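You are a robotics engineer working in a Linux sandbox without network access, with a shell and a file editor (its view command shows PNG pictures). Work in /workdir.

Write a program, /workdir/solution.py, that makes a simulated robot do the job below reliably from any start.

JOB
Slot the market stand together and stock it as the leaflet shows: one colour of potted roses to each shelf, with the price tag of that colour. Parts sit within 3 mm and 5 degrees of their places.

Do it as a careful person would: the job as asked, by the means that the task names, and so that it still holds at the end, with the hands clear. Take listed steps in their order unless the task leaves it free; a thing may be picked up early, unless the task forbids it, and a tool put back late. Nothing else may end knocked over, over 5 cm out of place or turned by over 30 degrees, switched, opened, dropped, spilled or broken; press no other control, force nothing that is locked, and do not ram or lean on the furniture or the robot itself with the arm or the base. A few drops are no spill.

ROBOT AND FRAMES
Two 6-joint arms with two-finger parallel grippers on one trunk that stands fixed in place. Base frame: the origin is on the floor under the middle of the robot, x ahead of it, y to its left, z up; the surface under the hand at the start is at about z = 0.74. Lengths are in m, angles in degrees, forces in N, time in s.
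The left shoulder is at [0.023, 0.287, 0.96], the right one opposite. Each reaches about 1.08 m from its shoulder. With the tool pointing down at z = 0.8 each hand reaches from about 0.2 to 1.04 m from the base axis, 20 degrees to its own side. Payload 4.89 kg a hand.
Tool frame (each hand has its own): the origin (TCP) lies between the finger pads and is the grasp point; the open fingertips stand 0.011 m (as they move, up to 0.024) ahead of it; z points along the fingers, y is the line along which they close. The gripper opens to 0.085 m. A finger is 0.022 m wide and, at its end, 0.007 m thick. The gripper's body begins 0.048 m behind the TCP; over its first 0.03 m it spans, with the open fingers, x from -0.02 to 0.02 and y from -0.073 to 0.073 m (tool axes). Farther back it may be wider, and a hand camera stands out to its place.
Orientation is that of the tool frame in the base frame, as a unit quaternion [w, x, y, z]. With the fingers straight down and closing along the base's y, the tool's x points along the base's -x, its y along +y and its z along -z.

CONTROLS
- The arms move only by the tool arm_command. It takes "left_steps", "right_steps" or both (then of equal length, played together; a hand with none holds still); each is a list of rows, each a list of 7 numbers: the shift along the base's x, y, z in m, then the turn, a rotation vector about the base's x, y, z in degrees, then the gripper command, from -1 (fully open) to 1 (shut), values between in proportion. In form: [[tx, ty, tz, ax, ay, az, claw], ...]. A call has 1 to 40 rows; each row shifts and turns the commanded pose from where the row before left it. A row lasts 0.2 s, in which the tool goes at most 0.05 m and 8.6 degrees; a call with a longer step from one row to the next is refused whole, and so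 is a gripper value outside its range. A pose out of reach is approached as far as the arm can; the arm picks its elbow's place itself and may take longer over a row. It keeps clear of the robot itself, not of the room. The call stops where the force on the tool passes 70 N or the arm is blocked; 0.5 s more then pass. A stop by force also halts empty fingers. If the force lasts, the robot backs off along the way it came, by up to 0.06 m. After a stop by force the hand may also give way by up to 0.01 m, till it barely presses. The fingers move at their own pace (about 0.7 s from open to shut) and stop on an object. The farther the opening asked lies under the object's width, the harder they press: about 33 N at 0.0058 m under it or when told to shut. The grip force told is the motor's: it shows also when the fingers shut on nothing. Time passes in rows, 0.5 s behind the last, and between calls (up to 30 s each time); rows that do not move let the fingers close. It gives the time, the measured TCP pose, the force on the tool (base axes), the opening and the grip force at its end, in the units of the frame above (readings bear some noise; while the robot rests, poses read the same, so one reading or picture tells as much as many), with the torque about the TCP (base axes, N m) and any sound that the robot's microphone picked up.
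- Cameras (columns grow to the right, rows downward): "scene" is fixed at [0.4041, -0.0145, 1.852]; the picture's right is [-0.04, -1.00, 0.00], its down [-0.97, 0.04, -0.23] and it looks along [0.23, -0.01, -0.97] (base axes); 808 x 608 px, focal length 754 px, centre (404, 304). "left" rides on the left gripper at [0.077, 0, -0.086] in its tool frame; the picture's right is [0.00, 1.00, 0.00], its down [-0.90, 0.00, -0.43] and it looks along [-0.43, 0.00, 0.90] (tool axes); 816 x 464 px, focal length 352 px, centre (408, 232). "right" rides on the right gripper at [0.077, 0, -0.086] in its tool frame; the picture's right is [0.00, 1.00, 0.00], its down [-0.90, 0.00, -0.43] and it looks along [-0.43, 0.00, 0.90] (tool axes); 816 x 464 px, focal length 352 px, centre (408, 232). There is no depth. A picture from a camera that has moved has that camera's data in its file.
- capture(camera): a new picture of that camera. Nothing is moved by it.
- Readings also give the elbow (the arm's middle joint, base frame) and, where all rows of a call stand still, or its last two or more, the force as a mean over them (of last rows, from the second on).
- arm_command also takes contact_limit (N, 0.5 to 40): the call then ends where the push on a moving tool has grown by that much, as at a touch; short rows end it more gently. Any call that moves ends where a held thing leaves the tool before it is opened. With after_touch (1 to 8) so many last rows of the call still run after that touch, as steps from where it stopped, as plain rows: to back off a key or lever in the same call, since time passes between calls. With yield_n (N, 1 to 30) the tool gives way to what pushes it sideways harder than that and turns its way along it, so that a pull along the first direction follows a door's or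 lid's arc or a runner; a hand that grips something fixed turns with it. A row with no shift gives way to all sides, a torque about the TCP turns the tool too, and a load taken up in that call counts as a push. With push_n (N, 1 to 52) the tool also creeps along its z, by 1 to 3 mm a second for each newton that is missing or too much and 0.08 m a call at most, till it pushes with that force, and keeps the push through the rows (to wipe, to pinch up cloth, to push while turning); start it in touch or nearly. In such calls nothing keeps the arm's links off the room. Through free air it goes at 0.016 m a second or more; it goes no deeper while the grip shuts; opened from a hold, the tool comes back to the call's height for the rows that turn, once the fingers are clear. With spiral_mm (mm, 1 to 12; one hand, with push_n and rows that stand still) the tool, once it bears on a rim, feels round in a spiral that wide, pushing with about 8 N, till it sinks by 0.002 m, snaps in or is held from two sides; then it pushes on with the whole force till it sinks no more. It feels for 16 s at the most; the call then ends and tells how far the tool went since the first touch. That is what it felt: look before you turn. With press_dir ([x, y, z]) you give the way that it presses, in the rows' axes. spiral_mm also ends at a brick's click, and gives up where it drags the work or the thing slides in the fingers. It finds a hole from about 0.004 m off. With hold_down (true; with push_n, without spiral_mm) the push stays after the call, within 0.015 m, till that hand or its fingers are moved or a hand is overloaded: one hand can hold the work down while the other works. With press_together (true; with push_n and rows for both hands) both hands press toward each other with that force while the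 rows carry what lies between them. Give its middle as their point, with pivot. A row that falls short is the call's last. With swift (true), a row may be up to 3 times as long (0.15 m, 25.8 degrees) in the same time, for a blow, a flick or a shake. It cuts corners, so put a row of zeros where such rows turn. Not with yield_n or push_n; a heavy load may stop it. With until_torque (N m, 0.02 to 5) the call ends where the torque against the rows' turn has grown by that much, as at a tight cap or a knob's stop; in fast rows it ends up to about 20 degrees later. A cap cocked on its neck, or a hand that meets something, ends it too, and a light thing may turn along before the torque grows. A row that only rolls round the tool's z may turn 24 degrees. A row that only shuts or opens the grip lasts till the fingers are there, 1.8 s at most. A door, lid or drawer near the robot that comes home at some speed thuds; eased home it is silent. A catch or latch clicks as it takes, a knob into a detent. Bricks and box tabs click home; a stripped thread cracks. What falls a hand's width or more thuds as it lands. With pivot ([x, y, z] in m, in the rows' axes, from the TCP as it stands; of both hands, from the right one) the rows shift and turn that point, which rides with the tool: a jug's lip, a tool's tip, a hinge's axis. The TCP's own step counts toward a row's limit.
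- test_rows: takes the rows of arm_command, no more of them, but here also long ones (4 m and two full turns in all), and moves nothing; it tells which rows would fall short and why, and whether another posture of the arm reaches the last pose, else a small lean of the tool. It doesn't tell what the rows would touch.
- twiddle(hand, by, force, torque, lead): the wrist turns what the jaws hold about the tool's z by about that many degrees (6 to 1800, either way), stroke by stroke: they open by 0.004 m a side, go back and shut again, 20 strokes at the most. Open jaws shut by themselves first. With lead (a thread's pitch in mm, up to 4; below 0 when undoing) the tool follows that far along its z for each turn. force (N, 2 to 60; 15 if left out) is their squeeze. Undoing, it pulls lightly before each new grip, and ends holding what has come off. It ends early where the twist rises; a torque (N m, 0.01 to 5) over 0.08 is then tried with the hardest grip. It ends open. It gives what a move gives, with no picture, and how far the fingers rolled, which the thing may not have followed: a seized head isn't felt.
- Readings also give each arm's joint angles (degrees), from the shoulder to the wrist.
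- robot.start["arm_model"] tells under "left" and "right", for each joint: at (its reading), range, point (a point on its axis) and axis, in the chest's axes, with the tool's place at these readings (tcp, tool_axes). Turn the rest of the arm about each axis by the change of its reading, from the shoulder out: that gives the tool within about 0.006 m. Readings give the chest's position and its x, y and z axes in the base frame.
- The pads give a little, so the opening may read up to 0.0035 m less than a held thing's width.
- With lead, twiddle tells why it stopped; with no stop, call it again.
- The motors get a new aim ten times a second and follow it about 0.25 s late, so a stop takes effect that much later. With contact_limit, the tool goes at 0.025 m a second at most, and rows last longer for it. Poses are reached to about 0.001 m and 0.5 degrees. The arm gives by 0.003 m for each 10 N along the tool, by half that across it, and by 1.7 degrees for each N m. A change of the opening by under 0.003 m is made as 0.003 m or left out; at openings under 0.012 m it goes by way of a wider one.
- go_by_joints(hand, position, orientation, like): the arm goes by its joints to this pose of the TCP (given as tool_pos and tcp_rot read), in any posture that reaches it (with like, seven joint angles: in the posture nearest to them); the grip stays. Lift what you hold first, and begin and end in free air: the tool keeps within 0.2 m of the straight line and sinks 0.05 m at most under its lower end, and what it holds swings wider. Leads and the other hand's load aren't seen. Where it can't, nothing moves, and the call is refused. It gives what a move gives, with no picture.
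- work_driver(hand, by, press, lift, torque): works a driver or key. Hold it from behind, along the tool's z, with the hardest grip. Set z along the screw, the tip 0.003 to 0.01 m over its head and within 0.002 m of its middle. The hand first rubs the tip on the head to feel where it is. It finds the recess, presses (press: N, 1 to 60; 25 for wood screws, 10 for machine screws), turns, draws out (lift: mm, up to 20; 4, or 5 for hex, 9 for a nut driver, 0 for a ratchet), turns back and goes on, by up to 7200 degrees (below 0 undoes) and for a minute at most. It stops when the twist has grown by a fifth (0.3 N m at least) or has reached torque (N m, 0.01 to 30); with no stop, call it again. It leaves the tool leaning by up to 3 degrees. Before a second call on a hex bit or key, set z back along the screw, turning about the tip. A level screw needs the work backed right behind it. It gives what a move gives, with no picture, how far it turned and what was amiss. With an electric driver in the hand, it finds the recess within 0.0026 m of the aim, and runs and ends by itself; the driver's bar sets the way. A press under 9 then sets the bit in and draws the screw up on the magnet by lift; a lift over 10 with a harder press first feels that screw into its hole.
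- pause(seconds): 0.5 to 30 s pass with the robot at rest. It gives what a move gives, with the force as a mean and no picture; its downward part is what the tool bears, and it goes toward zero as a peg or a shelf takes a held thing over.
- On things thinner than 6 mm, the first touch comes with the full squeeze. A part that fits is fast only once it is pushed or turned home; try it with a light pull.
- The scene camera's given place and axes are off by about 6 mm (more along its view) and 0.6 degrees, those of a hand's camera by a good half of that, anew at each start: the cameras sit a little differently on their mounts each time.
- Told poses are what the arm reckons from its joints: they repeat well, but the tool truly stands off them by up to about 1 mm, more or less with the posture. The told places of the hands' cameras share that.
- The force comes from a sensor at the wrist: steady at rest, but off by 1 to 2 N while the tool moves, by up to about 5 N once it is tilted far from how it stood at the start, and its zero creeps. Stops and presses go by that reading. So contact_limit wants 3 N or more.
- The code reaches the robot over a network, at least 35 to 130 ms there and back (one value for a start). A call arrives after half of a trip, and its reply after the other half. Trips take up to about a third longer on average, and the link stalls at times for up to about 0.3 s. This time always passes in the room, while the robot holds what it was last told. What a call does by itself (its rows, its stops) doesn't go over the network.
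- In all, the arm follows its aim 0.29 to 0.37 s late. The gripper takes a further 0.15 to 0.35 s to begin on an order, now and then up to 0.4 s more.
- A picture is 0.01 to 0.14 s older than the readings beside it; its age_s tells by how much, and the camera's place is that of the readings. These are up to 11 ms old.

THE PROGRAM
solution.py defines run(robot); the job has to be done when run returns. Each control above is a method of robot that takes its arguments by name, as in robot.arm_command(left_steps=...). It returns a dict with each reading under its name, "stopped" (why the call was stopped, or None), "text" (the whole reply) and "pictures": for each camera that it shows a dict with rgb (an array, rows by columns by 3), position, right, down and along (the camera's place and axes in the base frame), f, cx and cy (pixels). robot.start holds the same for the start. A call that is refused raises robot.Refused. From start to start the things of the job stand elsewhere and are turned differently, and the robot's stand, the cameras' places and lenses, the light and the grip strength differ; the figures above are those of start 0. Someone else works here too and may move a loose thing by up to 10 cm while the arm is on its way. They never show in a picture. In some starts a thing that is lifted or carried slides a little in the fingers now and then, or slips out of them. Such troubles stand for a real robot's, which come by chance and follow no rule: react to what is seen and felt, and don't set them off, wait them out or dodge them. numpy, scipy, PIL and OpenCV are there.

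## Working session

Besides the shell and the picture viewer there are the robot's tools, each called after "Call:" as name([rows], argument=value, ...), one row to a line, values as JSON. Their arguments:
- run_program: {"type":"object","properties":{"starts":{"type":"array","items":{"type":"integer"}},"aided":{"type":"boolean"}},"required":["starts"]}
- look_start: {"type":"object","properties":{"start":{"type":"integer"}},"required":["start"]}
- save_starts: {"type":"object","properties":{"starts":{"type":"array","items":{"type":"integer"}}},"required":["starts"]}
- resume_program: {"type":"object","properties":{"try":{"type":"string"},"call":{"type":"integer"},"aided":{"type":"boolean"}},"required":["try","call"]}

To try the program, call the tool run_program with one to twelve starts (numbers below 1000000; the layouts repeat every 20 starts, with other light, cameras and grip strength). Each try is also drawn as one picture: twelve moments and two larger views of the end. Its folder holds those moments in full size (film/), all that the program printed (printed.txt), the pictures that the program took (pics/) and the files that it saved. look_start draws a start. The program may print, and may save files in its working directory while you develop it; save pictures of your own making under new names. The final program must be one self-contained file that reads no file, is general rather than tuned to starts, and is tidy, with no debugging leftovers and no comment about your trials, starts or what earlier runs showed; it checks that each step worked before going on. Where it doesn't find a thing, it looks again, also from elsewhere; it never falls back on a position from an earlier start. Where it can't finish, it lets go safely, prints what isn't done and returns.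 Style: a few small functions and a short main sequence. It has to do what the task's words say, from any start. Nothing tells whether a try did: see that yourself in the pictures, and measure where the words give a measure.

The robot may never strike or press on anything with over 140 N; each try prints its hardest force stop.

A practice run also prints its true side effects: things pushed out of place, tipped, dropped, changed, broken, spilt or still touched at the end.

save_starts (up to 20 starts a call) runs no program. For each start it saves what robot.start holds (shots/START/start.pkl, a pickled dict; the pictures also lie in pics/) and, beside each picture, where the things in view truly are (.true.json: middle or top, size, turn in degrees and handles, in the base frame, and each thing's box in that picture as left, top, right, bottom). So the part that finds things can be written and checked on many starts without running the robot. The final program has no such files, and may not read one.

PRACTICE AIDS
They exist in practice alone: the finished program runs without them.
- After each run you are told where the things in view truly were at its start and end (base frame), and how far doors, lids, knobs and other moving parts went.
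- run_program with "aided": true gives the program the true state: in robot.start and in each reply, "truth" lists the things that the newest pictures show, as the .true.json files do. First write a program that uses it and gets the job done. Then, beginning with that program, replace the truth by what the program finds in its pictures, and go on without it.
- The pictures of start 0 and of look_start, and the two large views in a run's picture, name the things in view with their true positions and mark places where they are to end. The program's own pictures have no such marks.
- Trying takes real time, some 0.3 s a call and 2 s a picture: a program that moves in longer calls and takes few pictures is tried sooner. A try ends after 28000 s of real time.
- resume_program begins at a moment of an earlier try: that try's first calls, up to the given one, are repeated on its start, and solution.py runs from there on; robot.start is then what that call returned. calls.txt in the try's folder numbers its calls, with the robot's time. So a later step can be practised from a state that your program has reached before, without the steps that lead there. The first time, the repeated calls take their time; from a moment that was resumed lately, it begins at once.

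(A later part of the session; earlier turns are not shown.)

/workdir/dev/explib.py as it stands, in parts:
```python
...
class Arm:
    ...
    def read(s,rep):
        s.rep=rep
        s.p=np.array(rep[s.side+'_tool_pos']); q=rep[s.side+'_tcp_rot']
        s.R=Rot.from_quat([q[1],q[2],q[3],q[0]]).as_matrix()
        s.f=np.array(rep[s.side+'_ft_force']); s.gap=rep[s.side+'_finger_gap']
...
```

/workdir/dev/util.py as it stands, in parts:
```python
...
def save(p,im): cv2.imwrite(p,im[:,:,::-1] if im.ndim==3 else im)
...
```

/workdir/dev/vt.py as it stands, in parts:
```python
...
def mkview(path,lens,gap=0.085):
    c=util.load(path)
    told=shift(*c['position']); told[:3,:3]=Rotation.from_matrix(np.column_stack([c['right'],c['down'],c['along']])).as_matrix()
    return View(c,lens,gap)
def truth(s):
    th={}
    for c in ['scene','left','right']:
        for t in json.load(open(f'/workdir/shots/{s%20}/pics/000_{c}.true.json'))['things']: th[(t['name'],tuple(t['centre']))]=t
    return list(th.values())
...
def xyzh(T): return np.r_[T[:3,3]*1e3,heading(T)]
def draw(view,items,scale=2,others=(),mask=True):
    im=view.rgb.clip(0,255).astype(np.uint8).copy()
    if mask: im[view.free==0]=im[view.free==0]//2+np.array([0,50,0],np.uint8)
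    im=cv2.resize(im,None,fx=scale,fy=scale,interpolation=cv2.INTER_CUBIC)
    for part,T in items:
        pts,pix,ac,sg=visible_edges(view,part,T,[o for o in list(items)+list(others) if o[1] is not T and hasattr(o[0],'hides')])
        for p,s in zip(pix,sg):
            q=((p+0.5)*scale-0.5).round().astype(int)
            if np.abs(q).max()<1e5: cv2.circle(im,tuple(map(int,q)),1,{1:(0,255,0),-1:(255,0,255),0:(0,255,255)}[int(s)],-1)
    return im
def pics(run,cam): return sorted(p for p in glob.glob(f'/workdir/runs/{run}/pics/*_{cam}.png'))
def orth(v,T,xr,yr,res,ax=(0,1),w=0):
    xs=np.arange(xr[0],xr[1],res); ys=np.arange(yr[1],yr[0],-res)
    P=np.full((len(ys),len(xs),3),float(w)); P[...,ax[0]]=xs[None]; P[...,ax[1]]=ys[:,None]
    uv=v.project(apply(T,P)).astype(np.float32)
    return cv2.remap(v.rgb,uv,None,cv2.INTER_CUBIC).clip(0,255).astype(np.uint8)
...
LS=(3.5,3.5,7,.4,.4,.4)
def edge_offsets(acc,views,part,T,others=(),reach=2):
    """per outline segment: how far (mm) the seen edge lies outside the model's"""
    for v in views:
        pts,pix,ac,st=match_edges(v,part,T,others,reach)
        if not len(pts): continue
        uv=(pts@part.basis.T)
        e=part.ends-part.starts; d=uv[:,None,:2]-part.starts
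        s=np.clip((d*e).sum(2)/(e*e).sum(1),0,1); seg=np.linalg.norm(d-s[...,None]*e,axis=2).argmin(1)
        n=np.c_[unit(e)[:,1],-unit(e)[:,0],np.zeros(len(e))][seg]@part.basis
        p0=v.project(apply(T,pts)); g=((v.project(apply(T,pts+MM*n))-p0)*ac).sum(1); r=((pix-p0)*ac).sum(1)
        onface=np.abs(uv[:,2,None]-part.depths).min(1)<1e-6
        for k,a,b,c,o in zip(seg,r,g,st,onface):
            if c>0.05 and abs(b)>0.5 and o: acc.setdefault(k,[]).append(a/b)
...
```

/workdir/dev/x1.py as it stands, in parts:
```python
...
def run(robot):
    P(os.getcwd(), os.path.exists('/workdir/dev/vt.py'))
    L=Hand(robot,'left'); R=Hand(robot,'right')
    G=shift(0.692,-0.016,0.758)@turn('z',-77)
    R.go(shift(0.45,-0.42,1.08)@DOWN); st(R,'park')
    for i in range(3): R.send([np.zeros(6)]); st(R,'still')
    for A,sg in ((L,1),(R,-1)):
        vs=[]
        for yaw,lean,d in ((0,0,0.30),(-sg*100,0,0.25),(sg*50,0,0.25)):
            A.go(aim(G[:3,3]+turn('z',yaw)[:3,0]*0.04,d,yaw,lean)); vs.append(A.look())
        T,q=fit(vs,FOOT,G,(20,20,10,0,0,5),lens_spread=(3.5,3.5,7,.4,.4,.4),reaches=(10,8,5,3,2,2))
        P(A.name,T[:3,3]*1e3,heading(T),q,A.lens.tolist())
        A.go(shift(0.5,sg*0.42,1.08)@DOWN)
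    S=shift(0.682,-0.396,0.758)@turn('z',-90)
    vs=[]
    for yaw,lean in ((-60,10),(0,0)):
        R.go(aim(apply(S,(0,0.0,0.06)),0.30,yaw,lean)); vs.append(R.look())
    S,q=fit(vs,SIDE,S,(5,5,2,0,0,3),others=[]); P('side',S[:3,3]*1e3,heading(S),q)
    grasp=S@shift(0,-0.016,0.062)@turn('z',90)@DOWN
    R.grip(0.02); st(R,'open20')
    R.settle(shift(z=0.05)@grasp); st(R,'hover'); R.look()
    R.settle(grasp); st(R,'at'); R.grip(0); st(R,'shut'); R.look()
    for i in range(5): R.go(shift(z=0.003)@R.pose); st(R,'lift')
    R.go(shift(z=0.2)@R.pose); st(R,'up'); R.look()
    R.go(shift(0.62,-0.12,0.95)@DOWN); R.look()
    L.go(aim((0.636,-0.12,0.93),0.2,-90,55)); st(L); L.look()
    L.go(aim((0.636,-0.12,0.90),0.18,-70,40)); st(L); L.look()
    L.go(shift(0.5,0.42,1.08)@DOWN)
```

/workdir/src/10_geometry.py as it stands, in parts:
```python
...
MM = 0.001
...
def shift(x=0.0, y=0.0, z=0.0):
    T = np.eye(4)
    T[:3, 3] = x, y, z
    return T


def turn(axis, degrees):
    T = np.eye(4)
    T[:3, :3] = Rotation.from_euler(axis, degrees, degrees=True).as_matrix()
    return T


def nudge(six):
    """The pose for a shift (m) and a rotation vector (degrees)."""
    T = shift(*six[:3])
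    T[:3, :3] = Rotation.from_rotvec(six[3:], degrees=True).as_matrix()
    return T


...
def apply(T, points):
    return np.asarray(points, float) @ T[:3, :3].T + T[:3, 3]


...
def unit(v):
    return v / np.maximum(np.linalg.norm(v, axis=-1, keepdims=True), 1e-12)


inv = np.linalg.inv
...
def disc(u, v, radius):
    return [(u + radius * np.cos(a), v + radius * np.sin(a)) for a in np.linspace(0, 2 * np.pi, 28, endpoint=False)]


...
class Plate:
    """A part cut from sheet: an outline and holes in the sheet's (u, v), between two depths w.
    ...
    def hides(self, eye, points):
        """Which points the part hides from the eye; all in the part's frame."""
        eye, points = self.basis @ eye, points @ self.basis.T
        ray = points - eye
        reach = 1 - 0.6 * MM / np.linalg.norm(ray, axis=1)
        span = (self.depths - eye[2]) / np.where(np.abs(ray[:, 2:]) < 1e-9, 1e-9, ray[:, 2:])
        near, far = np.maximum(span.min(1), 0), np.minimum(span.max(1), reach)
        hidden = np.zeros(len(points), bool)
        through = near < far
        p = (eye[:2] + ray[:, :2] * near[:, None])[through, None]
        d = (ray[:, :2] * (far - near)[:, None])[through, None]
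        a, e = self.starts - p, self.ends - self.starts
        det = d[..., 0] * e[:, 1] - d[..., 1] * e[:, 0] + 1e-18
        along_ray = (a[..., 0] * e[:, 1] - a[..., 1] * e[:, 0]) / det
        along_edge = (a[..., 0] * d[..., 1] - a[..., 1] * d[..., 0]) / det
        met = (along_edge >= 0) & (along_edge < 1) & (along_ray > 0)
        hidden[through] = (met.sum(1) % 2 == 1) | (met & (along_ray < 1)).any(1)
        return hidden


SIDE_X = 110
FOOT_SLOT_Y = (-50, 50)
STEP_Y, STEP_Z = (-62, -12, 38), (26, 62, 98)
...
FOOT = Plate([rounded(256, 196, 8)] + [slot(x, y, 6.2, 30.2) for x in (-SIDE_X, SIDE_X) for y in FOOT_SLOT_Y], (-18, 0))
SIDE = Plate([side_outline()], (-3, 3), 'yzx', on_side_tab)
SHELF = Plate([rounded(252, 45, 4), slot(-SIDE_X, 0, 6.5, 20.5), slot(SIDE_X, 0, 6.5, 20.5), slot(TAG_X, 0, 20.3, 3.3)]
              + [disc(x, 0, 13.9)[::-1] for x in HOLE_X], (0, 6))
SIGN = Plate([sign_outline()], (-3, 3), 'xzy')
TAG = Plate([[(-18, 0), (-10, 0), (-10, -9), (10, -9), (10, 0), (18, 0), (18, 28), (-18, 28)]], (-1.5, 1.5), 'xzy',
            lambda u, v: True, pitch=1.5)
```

View /workdir/dev/v.png

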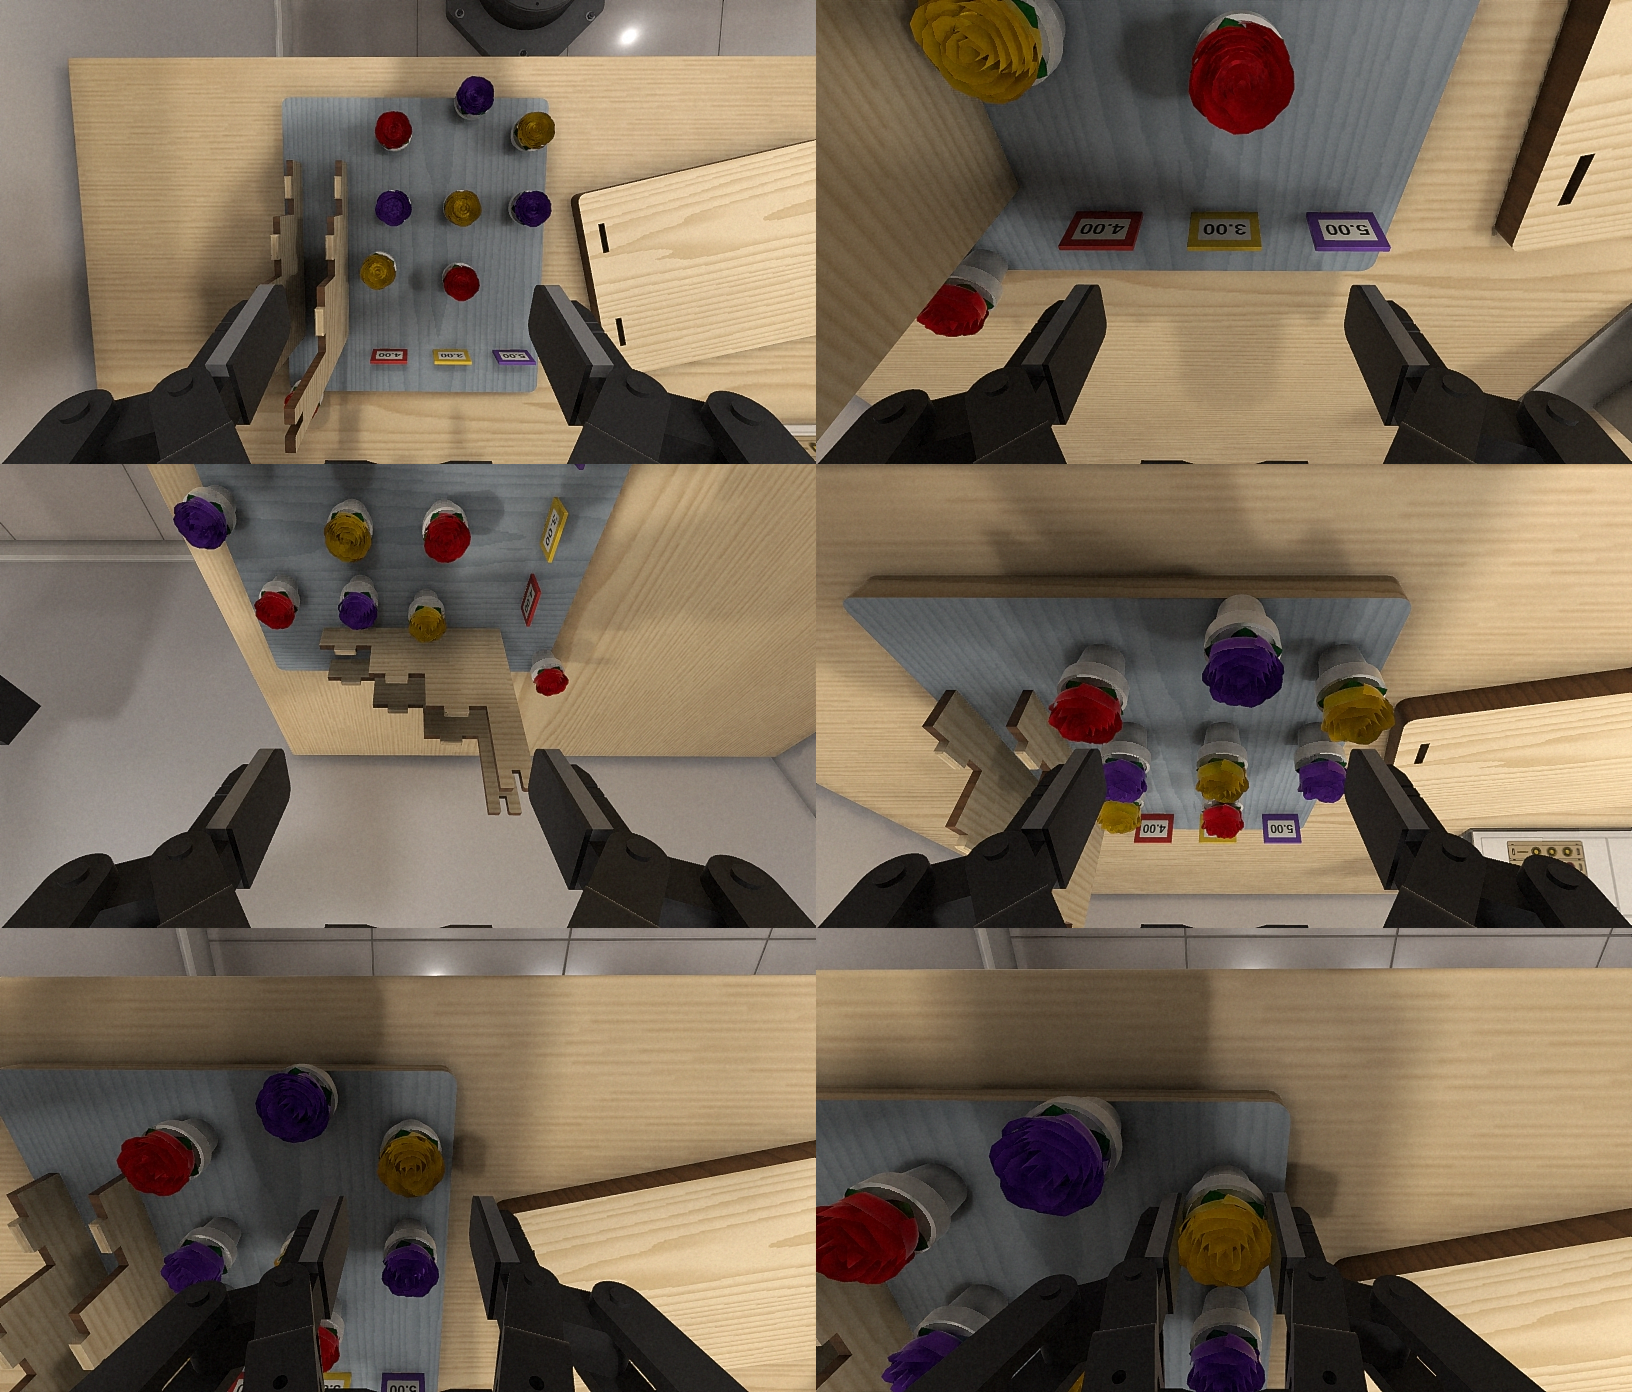

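```bash
cd /workdir && python3 - <<'E'
p='src/10_geometry.py'
s=open(p).read()
s=s.replace('''SIDE_X = 110
FOOT_SLOT_Y''','''class Group:
    """Several parts, each with its pose, taken as one rigid shape."""

    def __init__(self, parts):
        self.parts = parts
        self.points = np.vstack([apply(T, shape.points) for shape, T in parts])
        self.tangents, self.normals, self.inwards = (
            np.vstack([getattr(shape, name) @ T[:3, :3].T for shape, T in parts])
            for name in ('tangents', 'normals', 'inwards'))
        self.light = np.vstack([shape.light for shape, _ in parts])

    def hides(self, eye, points):
        return hidden(self.parts, eye, points)


def hidden(things, eye, points):
    """Which points any of the things, each a shape with its pose, hides from the eye."""
    covered = np.zeros(len(points), bool)
    for shape, T in things:
        covered[~covered] = shape.hides(apply(inv(T), eye), apply(inv(T), points[~covered]))
    return covered


SIDE_X = 110
FOOT_SLOT_Y''')
s=s.replace('''            lambda u, v: True, pitch=1.5)
''','''            lambda u, v: True, pitch=1.5)
ROSE = Plate([disc(0, 0, 16)], (18, 47))
ROSE_HEAD = 38 * MM
''')
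s=s.replace("hidden = np.zeros(len(points), bool)\n        through","covered = np.zeros(len(points), bool)\n        through").replace("hidden[through] = (met","covered[through] = (met").replace("        return hidden\n","        return covered\n")
open(p,'w').write(s)
E
cat > src/20_vision.py <<'E'


# ---------------------------------------------------------------- the gripper's shape

CAMERA_MOUNT = shift(0.077, 0, -0.086) @ turn('y', -25.53) @ turn('z', 90)


def finger_reach(gap):
    """How far the fingertips stand ahead of the grasp point at this opening."""
    return np.sqrt(57.15 ** 2 - (gap / MM / 2 - 4.9) ** 2) * MM - 0.0328


def finger_boxes(gap):
    """Boxes round both fingers at this opening, in the tool's frame: (box, axis, low or high)."""
    tip, half = finger_reach(gap) / MM, gap / MM / 2
    one = np.array([[(-11, 11), (half, half + 7), (tip - 6, tip)],
                    [(-11, 11), (half, half + 13), (tip - 39, tip - 6)],
                    [(-15, 15), (half, half + 30), (tip - 59, tip - 39)],
                    [(-20, 20), (0.6 * half, min(half + 45, 73)), (-62, tip - 59)]])
    other = one.copy()
    other[:, 1] = -one[:, 1, ::-1]
    return np.vstack([one, other]) * MM


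BODY_BOXES = np.array([[(-20, 20), (-73, 73), (-80, -48)], [(-42, 42), (-42, 42), (-190, -75)],
                       [(-56, 97), (-24, 24), (-120, -78)]]) * MM


# ---------------------------------------------------------------- pictures

TINTS = {'red': lambda r, g, b: r - np.maximum(g, b),
         'yellow': lambda r, g, b: np.minimum(r, g) - b,
         'purple': lambda r, g, b: b - g}


class View:
    """A hand camera's picture. `lens` is that camera's mounting error, shared by all its pictures."""

    def __init__(self, picture, lens, gap):
        self.rgb = np.asarray(picture['rgb'], np.float32)
        self.told = shift(*picture['position'])
        axes = np.column_stack([picture['right'], picture['down'], picture['along']])
        self.told[:3, :3] = Rotation.from_matrix(axes).as_matrix()
        self.f, self.centre = picture['f'], np.array([picture['cx'], picture['cy']]) - 0.5
        self.lens, self.tool = lens, self.told @ inv(CAMERA_MOUNT)
        self.tones = {}
        self.free = np.zeros(self.rgb.shape[:2], np.uint8)
        self.free[2:-6, 2:-2] = 1
        for block in finger_boxes(gap) + (-0.7 * MM, 0.7 * MM):
            pixels = self.project(apply(self.tool, list(itertools.product(*block))))
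            cv2.fillConvexPoly(self.free, cv2.convexHull(pixels.round().astype(np.int32)), 0)

    @property
    def pose(self):
        return self.told @ nudge(self.lens)

    @property
    def eye(self):
        return self.pose[:3, 3]

    def tone(self, colour):
        """An image in which things of this colour are bright; about 0 to 1."""
        if colour not in self.tones:
            if colour in TINTS:
                rgb = cv2.GaussianBlur(self.rgb, (0, 0), 0.8)
                image = TINTS[colour](*rgb.transpose(2, 0, 1)) / (rgb.max(2) + 8)
            else:
                image = cv2.GaussianBlur((self.rgb[..., 2 if colour == 'white' else 1] / 255) ** 2.2, (0, 0), 0.7)
            self.tones[colour] = image
        return self.tones[colour]

    def project(self, points, pose=None):
        local = apply(inv(self.pose if pose is None else pose), points)
        return self.centre + self.f * local[..., :2] / np.maximum(local[..., 2:], 1e-3)

    def rays(self, pixels):
        flat = (np.asarray(pixels, float) - self.centre) / self.f
        return unit(np.concatenate([flat, np.ones_like(flat[..., :1])], -1) @ self.pose[:3, :3].T)

    def sample(self, colour, pixels):
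        """The tone at these pixels; nan outside the picture and on the fingers."""
        grid = np.clip(pixels, -9, 9999).astype(np.float32).reshape(len(pixels), -1, 2)
        values = cv2.remap(self.tone(colour), grid, None, cv2.INTER_LINEAR)
        values[cv2.remap(self.free, grid, None, cv2.INTER_NEAREST) == 0] = np.nan
        return values.reshape(pixels.shape[:-1])


def contrast(inside, outside, colour):
    return inside - outside if colour in TINTS else (inside - outside) / (inside + outside + 0.03)


# ---------------------------------------------------------------- fitting a shape's edges to pictures

def visible_edges(view, shape, T, colour, others):
    """The shape's edge points in sight, their normals in the picture and the sign of the contrast due there."""
    eye = apply(inv(T), view.eye)
    facing = np.einsum('nfk,nk->nf', shape.normals, unit(eye - shape.points)) > 0.02
    keep = facing.any(1) & ~(facing.all(1) & (shape.light[:, 0] == shape.light[:, 1]))
    keep[keep] = ~hidden([(shape, T), *others], view.eye, apply(T, shape.points[keep]))
    index = np.flatnonzero(keep)
    face = np.where(facing[index, 0], 0, 1)
    points = shape.points[index]
    pixels = view.project(apply(T, points))
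    along = unit(view.project(apply(T, points + MM * shape.tangents[index])) - pixels)
    inward = view.project(apply(T, points + MM * shape.inwards[index, face])) - pixels
    across = along[:, ::-1] * (1, -1)
    across *= np.where((across * inward).sum(1) < 0, -1, 1)[:, None]
    sign = np.where(shape.light[index, face], 1, -1)
    if colour not in TINTS:
        shaded = shape.normals[index, face] @ T[2, :3] < 0.7
        sign[shaded & (sign > 0) & ~facing[index].all(1)] = 0
    return points, pixels, across, sign


def match_edges(view, shape, T, colour, others, reach):
    """For each edge point in sight, the best edge within `reach` pixels across it, and that edge's strength."""
    points, pixels, across, sign = visible_edges(view, shape, T, colour, others)
    if not len(points):
        return points, pixels, across, np.zeros(0)
    steps = np.arange(-reach - 1, reach + 1.25, 0.5)
    lines = pixels[:, None, None] + steps[:, None, None] * across[:, None, None] \
        + np.array([-1.0, 0, 1])[:, None] * (across[:, ::-1] * (1, -1))[:, None, None]
    profile = view.sample(colour, lines).mean(2)
    seen = ~np.isnan(profile).any(1)
    points, pixels, across, sign, profile = (a[seen] for a in (points, pixels, across, sign, profile))
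    slope = profile[:, 2:] - profile[:, :-2]
    if colour not in TINTS:
        slope /= 2 * profile.mean(1, keepdims=True) + 0.03
    strength = np.where(sign[:, None] == 0, np.abs(slope), sign[:, None] * slope)
    steps = steps[1:-1]
    peak = (strength[:, 1:-1] >= strength[:, :-2]) & (strength[:, 1:-1] > strength[:, 2:])
    best = 1 + (peak * strength[:, 1:-1] * np.exp(-0.7 * (steps[1:-1] / reach) ** 2)).argmax(1)
    rows = np.arange(len(best))
    before, top, after = (strength[rows, best + k] for k in (-1, 0, 1))
    offset = steps[best] + 0.25 * np.clip((after - before) / np.maximum(2 * top - before - after, 1e-6), -1, 1)
    return points, pixels + offset[:, None] * across, across, np.where(peak[rows, best - 1], top, 0)


def solve(residuals, x, spread, weight, tolerance, rounds=3):
    """Robust least squares from x on; `spread` tells how far each unknown is expected to lie from zero."""
    x, free = x.copy(), np.flatnonzero(spread)
    for _ in range(rounds):
        r = residuals(x)
        J = np.column_stack([(residuals(x + 1e-4 * spread * np.eye(len(x))[k]) - r) / 1e-4 for k in free])
        w = weight / (1 + (r / tolerance) ** 2) ** 2
        step = np.linalg.solve(J.T @ (J * w[:, None]) + np.eye(len(free)), -J.T @ (w * r) - x[free] / spread[free])
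        x[free] += step * spread[free]
    return x


def fit(views, shape, guess, spread, colour='wood', others=(), reaches=(8, 5, 3, 2, 2), lens_spread=(0,) * 6):
    """Refine a shape's pose on its edges. Returns the pose and the share of its edges in sight that were found.

    `spread` gives the guess's doubt along and about the shape's own axes (mm, degrees). With `lens_spread`
    the camera's mounting error is refined as well.
    """
    spread = np.r_[spread, lens_spread] * np.tile([MM, MM, MM, 1, 1, 1], 2)
    x = np.r_[np.zeros(6), views[0].lens]
    for reach in reaches:
        found = [match_edges(view, shape, guess @ nudge(x[:6]), colour, others, reach) for view in views]
        strength = np.concatenate([f[3] for f in found])
        if len(strength) < 15:
            return guess, 0.0

        def residuals(x):
            T = guess @ nudge(x[:6])
            poses = [view.told @ nudge(x[6:]) if spread[6:].any() else view.pose for view in views]
            return np.concatenate([((view.project(apply(T, points), pose) - pixels) * across).sum(1)
                                   for view, pose, (points, pixels, across, _) in zip(views, poses, found)])

        x = solve(residuals, x, spread, np.clip(strength / 0.15, 0, 1) ** 2, 0.6 * reach)
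        views[0].lens[:] = x[6:]
    return guess @ nudge(x[:6]), float(np.mean((np.abs(residuals(x)) < 1.0) & (strength > 0.03)))


# ---------------------------------------------------------------- searching the table

def contrast_maps(views, colour, xs, ys, z, cell):
    """Over a level grid, the mean contrast across an edge for each of 16 ways that it may face."""
    grid = np.stack([*np.meshgrid(xs, ys, indexing='ij'), np.full((len(xs), len(ys)), z)], -1)
    total, count = np.zeros((2, 8) + grid.shape[:2], np.float32)
    for view in views:
        image = view.sample(colour, view.project(grid))
        for k in range(8):
            dx, dy = np.cos(k * np.pi / 8), np.sin(k * np.pi / 8)
            inside, outside = (cv2.warpAffine(image, np.array([[1, 0, -s * dy], [0, 1, -s * dx]]), image.shape[::-1])
                               for s in (1, -1))
            step = np.clip(contrast(inside, outside, colour) / 0.3, -1, 1)
            total[k] += np.nan_to_num(step)
            count[k] += ~np.isnan(step)
    mean = total / np.maximum(count, min(len(views), 2))
    return np.vstack([mean, -mean])


def search(views, shape, rest, area, colour='wood', count=6, cell=3 * MM):
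    """Likely poses, the best first, of a shape that rests as `rest` does with its origin over the area."""
    index, face = np.nonzero(shape.normals @ rest[2, :3] > 0.9)
    some = np.linspace(0, len(index) - 1, 100).astype(int)
    index, face = index[some], face[some]
    points = apply(rest, shape.points[index])
    lighter = shape.inwards[index, face] @ rest[:3, :3].T * np.where(shape.light[index, face], 1, -1)[:, None]
    radius = np.linalg.norm(points[:, :2], axis=1).max()
    pad = int(radius / cell) + 2
    xs, ys = (np.arange(low - pad * cell, high + pad * cell, cell) for low, high in area)
    levels, level = np.unique(np.round(points[:, 2] / 0.004), return_inverse=True)
    maps = [contrast_maps(views, colour, xs, ys, points[level == k, 2].mean(), cell) for k in range(len(levels))]
    n, m = len(xs) - 2 * pad, len(ys) - 2 * pad
    best, best_yaw = np.zeros((2, n, m), np.float32)
    for yaw in np.arange(0, 360, np.degrees(1.3 * cell / radius)):
        cells = pad + np.round(apply(turn('z', yaw), points)[:, :2] / cell).astype(int)
        ways = np.round((np.degrees(np.arctan2(lighter[:, 1], lighter[:, 0])) + yaw) / 22.5).astype(int) % 16
        score = np.zeros((n, m), np.float32)
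        for (i, j), k, way in zip(cells, level, ways):
            score += maps[k][way, i:i + n, j:j + m]
        best_yaw[score > best] = yaw
        best = np.maximum(best, score)
    poses = []
    for _ in range(count):
        i, j = np.unravel_index(best.argmax(), best.shape)
        poses.append((best[i, j], shift(xs[pad + i], ys[pad + j]) @ turn('z', best_yaw[i, j]) @ rest))
        cv2.circle(best, (int(j), int(i)), int(0.025 / cell), 0, -1)
    return poses
E
python3 - <<'E'
import re
s=open('/workdir/dev/vt.py').read()
s=s.replace("visible_edges(view,part,T,[o","visible_edges(view,part,T,'wood',[o").replace("match_edges(v,part,T,others,reach)","match_edges(v,part,T,'wood',others,reach)")
open('/workdir/dev/vt.py','w').write(s)
E
cat > dev/t8.py <<'E'
from vt import *
AREA=((0.4,1.05),(-0.75,0.65))
for s in (0,1,2,4,11,13):
    print('start',s)
    tr=truth(s)
    vs={}
    for c in ('left','right'):
        lens=np.zeros(6); vs[c]=[mkview(p,lens) for p in pics(f'004_start{s}',c)[1:]]
        t=time.time(); r=search(vs[c][:1],FOOT,shift(z=0.758),AREA,count=3); dt=time.time()-t
        f=[fit(vs[c][:1],FOOT,T,(5,5,3,0,0,2)) for _,T in r]
        print(c,'foot %.1fs'%dt,[(round(float(a)),xyzh(T).round().tolist(),round(q,2)) for (a,_),(T,q) in zip(r,f)])
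        F,q=fit(vs[c][1:],FOOT,f[0][0],(10,10,3,0,0,2),lens_spread=LS,reaches=(12,8,5,3,2,2)); print('  cal',xyzh(F),q,lens*[1e3,1e3,1e3,1,1,1])
    print([ (t['name'][-5:],t['centre'][:2],t['yaw']) for t in tr if t['name'] in('stand foot','stepped side','stand shelf')])
    for nm,sh,rest,V in (('side',SIDE,shift(z=0.758),vs['right'][:1]),('shelf',SHELF,shift(z=0.770),vs['left'][:1]),('sign',SIGN,shift(z=0.758),vs['left'][:2])):
        t=time.time(); r=search(V,sh,rest,AREA,count=5); dt=time.time()-t
        f=[fit(V,sh,T,(5,5,1,0,0,2)) for _,T in r]
        print(nm,'%.1fs'%dt,[(round(float(a)),xyzh(T)[[0,1,3]].round().tolist(),round(q,2)) for (a,_),(T,q) in zip(r,f)])
E
cd dev && python3 t8.py
```

```text
start 0
left foot 0.7s [(85, [687.0, -17.0, 761.0, 103.0], 0.92), (41, [590.0, -40.0, 762.0, 103.0], 0.4), (34, [784.0, 6.0, 761.0, 103.0], 0.44)]
  cal [690.78 -15.94 757.79 103.32] 0.9449458483754513 [-0.86  2.19  2.8  -0.15  0.33  0.01]
right foot 0.8s [(79, [689.0, -15.0, 760.0, 103.0], 0.9), (36, [694.0, -35.0, 760.0, -77.0], 0.4), (34, [786.0, 8.0, 761.0, 103.0], 0.49)]
  cal [691.77 -15.66 758.69 102.89] 0.945438282647585 [ 1.16  1.32 -2.24 -0.19 -0.53  0.19]
[(' foot', [0.692, -0.016], -77.0), (' side', [0.682, -0.396], -90.0), (' side', [0.681, -0.441], -90.0), ('shelf', [0.658, 0.406], 5.0), ('shelf', [0.664, 0.334], 5.0), ('shelf', [0.67, 0.261], 5.0)]
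side 0.7s [(66, [680.0, -440.0, -90.0], 0.84), (58, [681.0, -395.0, -90.0], 0.81), (44, [748.0, -401.0, -92.0], 0.28), (43, [863.0, 74.0, 148.0], 0.38), (43, [842.0, 53.0, 149.0], 0.34)]
shelf 0.6s [(97, [669.0, 261.0, 5.0], 0.71), (94, [663.0, 334.0, 5.0], 0.7), (74, [657.0, 407.0, 5.0], 0.82), (61, [621.0, 330.0, -175.0], 0.42), (58, [615.0, 403.0, -175.0], 0.52)]
sign 0.5s [(55, [683.0, 204.0, -175.0], 0.4), (49, [593.0, -33.0, 103.0], 0.28), (48, [702.0, 206.0, -175.0], 0.36), (46, [600.0, -61.0, 103.0], 0.26), (46, [647.0, 201.0, -175.0], 0.45)]
start 1
left foot 0.7s [(73, [743.0, 64.0, 755.0, -172.0], 0.8), (37, [728.0, 163.0, 755.0, 8.0], 0.37), (33, [701.0, 265.0, 758.0, 92.0], 0.28)]
  cal [ 746.58   60.53  757.28 -171.5 ] 0.9339622641509434 [-2.86  2.82  0.05 -0.18  0.09 -0.26]
right foot 0.6s [(66, [747.0, 64.0, 754.0, -171.0], 0.94), (29, [726.0, -160.0, 755.0, -81.0], 0.2), (28, [762.0, -35.0, 754.0, 9.0], 0.39)]
  cal [ 745.76   61.08  759.92 -172.17] 0.8820033955857386 [-0.84 -1.39 -7.67  0.1  -0.4   0.62]
[(' foot', [0.746, 0.061], -172.0), (' side', [0.767, -0.358], -86.0), (' side', [0.77, -0.402], -86.0), ('shelf', [0.725, 0.435], 2.0), ('shelf', [0.728, 0.362], 2.0), ('shelf', [0.731, 0.289], 2.0)]
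side 0.7s [(57, [770.0, -403.0, -86.0], 0.77), (46, [767.0, -358.0, -86.0], 0.76), (44, [681.0, -96.0, 127.0], 0.11), (41, [790.0, -390.0, 66.0], 0.27), (41, [707.0, -362.0, -86.0], 0.47)]
shelf 0.6s [(94, [731.0, 290.0, 2.0], 0.68), (74, [728.0, 363.0, 2.0], 0.66), (62, [725.0, 435.0, 2.0], 0.75), (56, [689.0, 288.0, -178.0], 0.44), (50, [686.0, 361.0, -178.0], 0.44)]
sign 0.5s [(56, [748.0, 262.0, -178.0], 0.36), (55, [685.0, 164.0, 8.0], 0.26), (51, [716.0, 260.0, 3.0], 0.39), (50, [715.0, 327.0, 2.0], 0.4), (50, [710.0, 167.0, 8.0], 0.25)]
start 2
left foot 0.7s [(70, [691.0, 84.0, 753.0, 169.0], 0.77), (35, [586.0, 308.0, 758.0, 90.0], 0.26), (34, [713.0, 382.0, 759.0, 92.0], 0.32)]
  cal [693.94  81.44 757.99 169.26] 0.8850877192982456 [-0.06  2.35 -2.45 -0.21 -0.35  0.1 ]
right foot 0.7s [(63, [693.0, 84.0, 759.0, 169.0], 0.92), (33, [674.0, -14.0, 759.0, 169.0], 0.35), (27, [619.0, -467.0, 761.0, 180.0], 0.24)]
  cal [693.18  81.92 758.85 169.36] 0.9139013452914798 [-1.28 -0.06 -1.    0.03 -0.19  0.09]
[(' foot', [0.693, 0.082], -11.0), (' side', [0.711, -0.291], -86.0), (' side', [0.714, -0.336], -86.0), ('shelf', [0.676, 0.478], 2.0), ('shelf', [0.678, 0.405], 2.0), ('shelf', [0.681, 0.332], 2.0)]
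side 0.7s [(60, [710.0, -291.0, -86.0], 0.88), (45, [680.0, -281.0, 39.0], 0.21), (45, [714.0, -336.0, -86.0], 0.85), (43, [728.0, -284.0, -87.0], 0.41), (42, [762.0, -332.0, 103.0], 0.35)]
shelf 0.6s [(95, [682.0, 332.0, 2.0], 0.7), (85, [677.0, 477.0, 2.0], 0.85), (72, [680.0, 404.0, 2.0], 0.73), (55, [640.0, 330.0, -178.0], 0.43), (55, [638.0, 403.0, -178.0], 0.47)]
sign 0.5s [(54, [685.0, 264.0, 2.0], 0.77), (43, [683.0, 299.0, 2.0], 0.33), (42, [702.0, 264.0, 2.0], 0.52), (41, [647.0, 298.0, -178.0], 0.36), (40, [668.0, 263.0, 2.0], 0.6)]
start 4
left foot 0.6s [(76, [646.0, -36.0, 753.0, -175.0], 0.87), (41, [617.0, 257.0, 762.0, -180.0], 0.34), (38, [617.0, 206.0, 763.0, 0.0], 0.37)]
  cal [ 644.03  -37.65  757.69 -175.  ] 0.9213381555153707 [-3.69  1.8  -6.42  0.21  0.44 -0.11]
right foot 0.6s [(81, [642.0, -35.0, 764.0, -175.0], 0.91), (35, [663.0, -33.0, 765.0, -175.0], 0.48), (33, [650.0, -134.0, 763.0, -175.0], 0.37)]
  cal [ 643.9   -38.21  758.45 -175.38] 0.9229323308270677 [-0.72  4.79  2.77  0.38 -0.46 -0.11]
[(' foot', [0.644, -0.039], 5.0), (' side', [0.654, -0.453], -87.0), (' side', [0.657, -0.498], -87.0), ('shelf', [0.614, 0.327], 0.0), ('shelf', [0.614, 0.254], 0.0), ('shelf', [0.615, 0.181], 0.0)]
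side 0.5s [(71, [656.0, -498.0, -87.0], 0.8), (57, [653.0, -453.0, -87.0], 0.74), (42, [617.0, -173.0, -107.0], 0.19), (40, [603.0, -487.0, -85.0], 0.35), (40, [600.0, -446.0, -85.0], 0.3)]
shelf 0.5s [(98, [614.0, 255.0, 1.0], 0.7), (95, [615.0, 182.0, 1.0], 0.7), (92, [613.0, 328.0, 1.0], 0.69), (57, [572.0, 254.0, -179.0], 0.43), (56, [573.0, 181.0, -179.0], 0.44)]
sign 0.4s [(69, [616.0, 114.0, 1.0], 0.77), (60, [621.0, 114.0, -179.0], 0.65), (56, [581.0, 114.0, 0.0], 0.5), (53, [663.0, 132.0, -179.0], 0.39), (53, [633.0, 82.0, -175.0], 0.37)]
start 11
left foot 0.6s [(71, [768.0, -121.0, 756.0, 88.0], 0.95), (46, [761.0, 211.0, 759.0, 95.0], 0.37), (43, [693.0, 205.0, 758.0, -85.0], 0.37)]
  cal [ 766.31 -121.56  758.58   88.13] 0.9369527145359019 [ 1.95 -0.74  0.4  -0.06 -0.39  0.28]
right foot 0.6s [(77, [768.0, -120.0, 761.0, -92.0], 0.97), (32, [768.0, -140.0, 760.0, 88.0], 0.45), (32, [868.0, -123.0, 761.0, 88.0], 0.47)]
  cal [ 766.49 -120.94  758.86  -91.61] 0.9170305676855895 [-1.3   0.33 -0.15  0.22 -0.06 -0.25]
[(' foot', [0.767, -0.121], -92.0), (' side', [0.76, -0.491], -88.0), (' side', [0.761, -0.536], -88.0), ('shelf', [0.712, 0.307], 5.0), ('shelf', [0.718, 0.234], 5.0), ('shelf', [0.725, 0.162], 5.0)]
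side 0.5s [(41, [758.0, -491.0, -88.0], 0.74), (38, [739.0, -331.0, 95.0], 0.33), (36, [757.0, -268.0, 122.0], 0.17), (35, [671.0, -264.0, 124.0], 0.15), (35, [849.0, -508.0, -102.0], 0.25)]
shelf 0.5s [(96, [718.0, 234.0, 5.0], 0.77), (95, [712.0, 307.0, 5.0], 0.68), (95, [724.0, 161.0, 5.0], 0.69), (55, [670.0, 303.0, -175.0], 0.45), (55, [682.0, 158.0, -175.0], 0.44)]
sign 0.4s [(59, [903.0, 141.0, 86.0], 0.47), (54, [906.0, 180.0, 87.0], 0.41), (54, [730.0, 93.0, -175.0], 0.75), (52, [901.0, 110.0, 84.0], 0.42), (51, [909.0, 219.0, -93.0], 0.35)]
start 13
left foot 0.5s [(86, [715.0, -125.0, 762.0, -90.0], 0.87), (41, [714.0, 120.0, 760.0, -84.0], 0.3), (41, [669.0, 116.0, 765.0, -84.0], 0.34)]
  cal [ 715.95 -125.85  758.2   -89.8 ] 0.9288194444444444 [-2.33 -1.71 -0.45 -0.49  0.57  0.13]
right foot 0.5s [(79, [711.0, -123.0, 764.0, -90.0], 0.95), (34, [711.0, -102.0, 764.0, -90.0], 0.44), (32, [611.0, -124.0, 764.0, -90.0], 0.41)]
  cal [ 714.98 -125.33  757.68  -89.68] 0.9410681399631676 [-4.53  0.73 10.56 -0.09  0.56 -0.06]
[(' foot', [0.715, -0.125], -90.0), (' side', [0.689, -0.491], -82.0), (' side', [0.696, -0.535], -82.0), ('shelf', [0.663, 0.275], 6.0), ('shelf', [0.67, 0.203], 6.0), ('shelf', [0.678, 0.13], 6.0)]
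side 0.5s [(56, [696.0, -535.0, -81.0], 0.81), (45, [689.0, -490.0, -81.0], 0.74), (43, [645.0, -484.0, 135.0], 0.17), (40, [639.0, -525.0, -80.0], 0.31), (38, [610.0, -489.0, 100.0], 0.3)]
shelf 0.5s [(97, [679.0, 130.0, 6.0], 0.69), (94, [663.0, 275.0, 6.0], 0.69), (93, [671.0, 202.0, 6.0], 0.77), (61, [622.0, 270.0, -174.0], 0.43), (58, [637.0, 125.0, -174.0], 0.42)]
sign 0.4s [(47, [672.0, 75.0, -174.0], 0.34), (45, [701.0, 78.0, 6.0], 0.3), (43, [660.0, 247.0, 6.0], 0.6), (43, [726.0, 81.0, -173.0], 0.28), (43, [624.0, 70.0, 5.0], 0.36)]
```

```bash
cd /workdir/dev && cat > t8.py <<'E'
from vt import *
ims=[]
for s in (0,1,2,4,11,13):
    v=mkview(pics(f'004_start{s}','right')[1],np.zeros(6))
    xr,yr=(0.4,1.1),(-1.0,-0.2)
    im=orth(v,shift(z=0.74),xr,yr,0.0012)
    im=util.grid(im,xr,yr,0.0012,0.1); ims.append(im)
util.save('v.png',np.vstack([np.hstack(ims[:3]),np.hstack(ims[3:])]))
E
python3 t8.py
```

```text
(no output)
```

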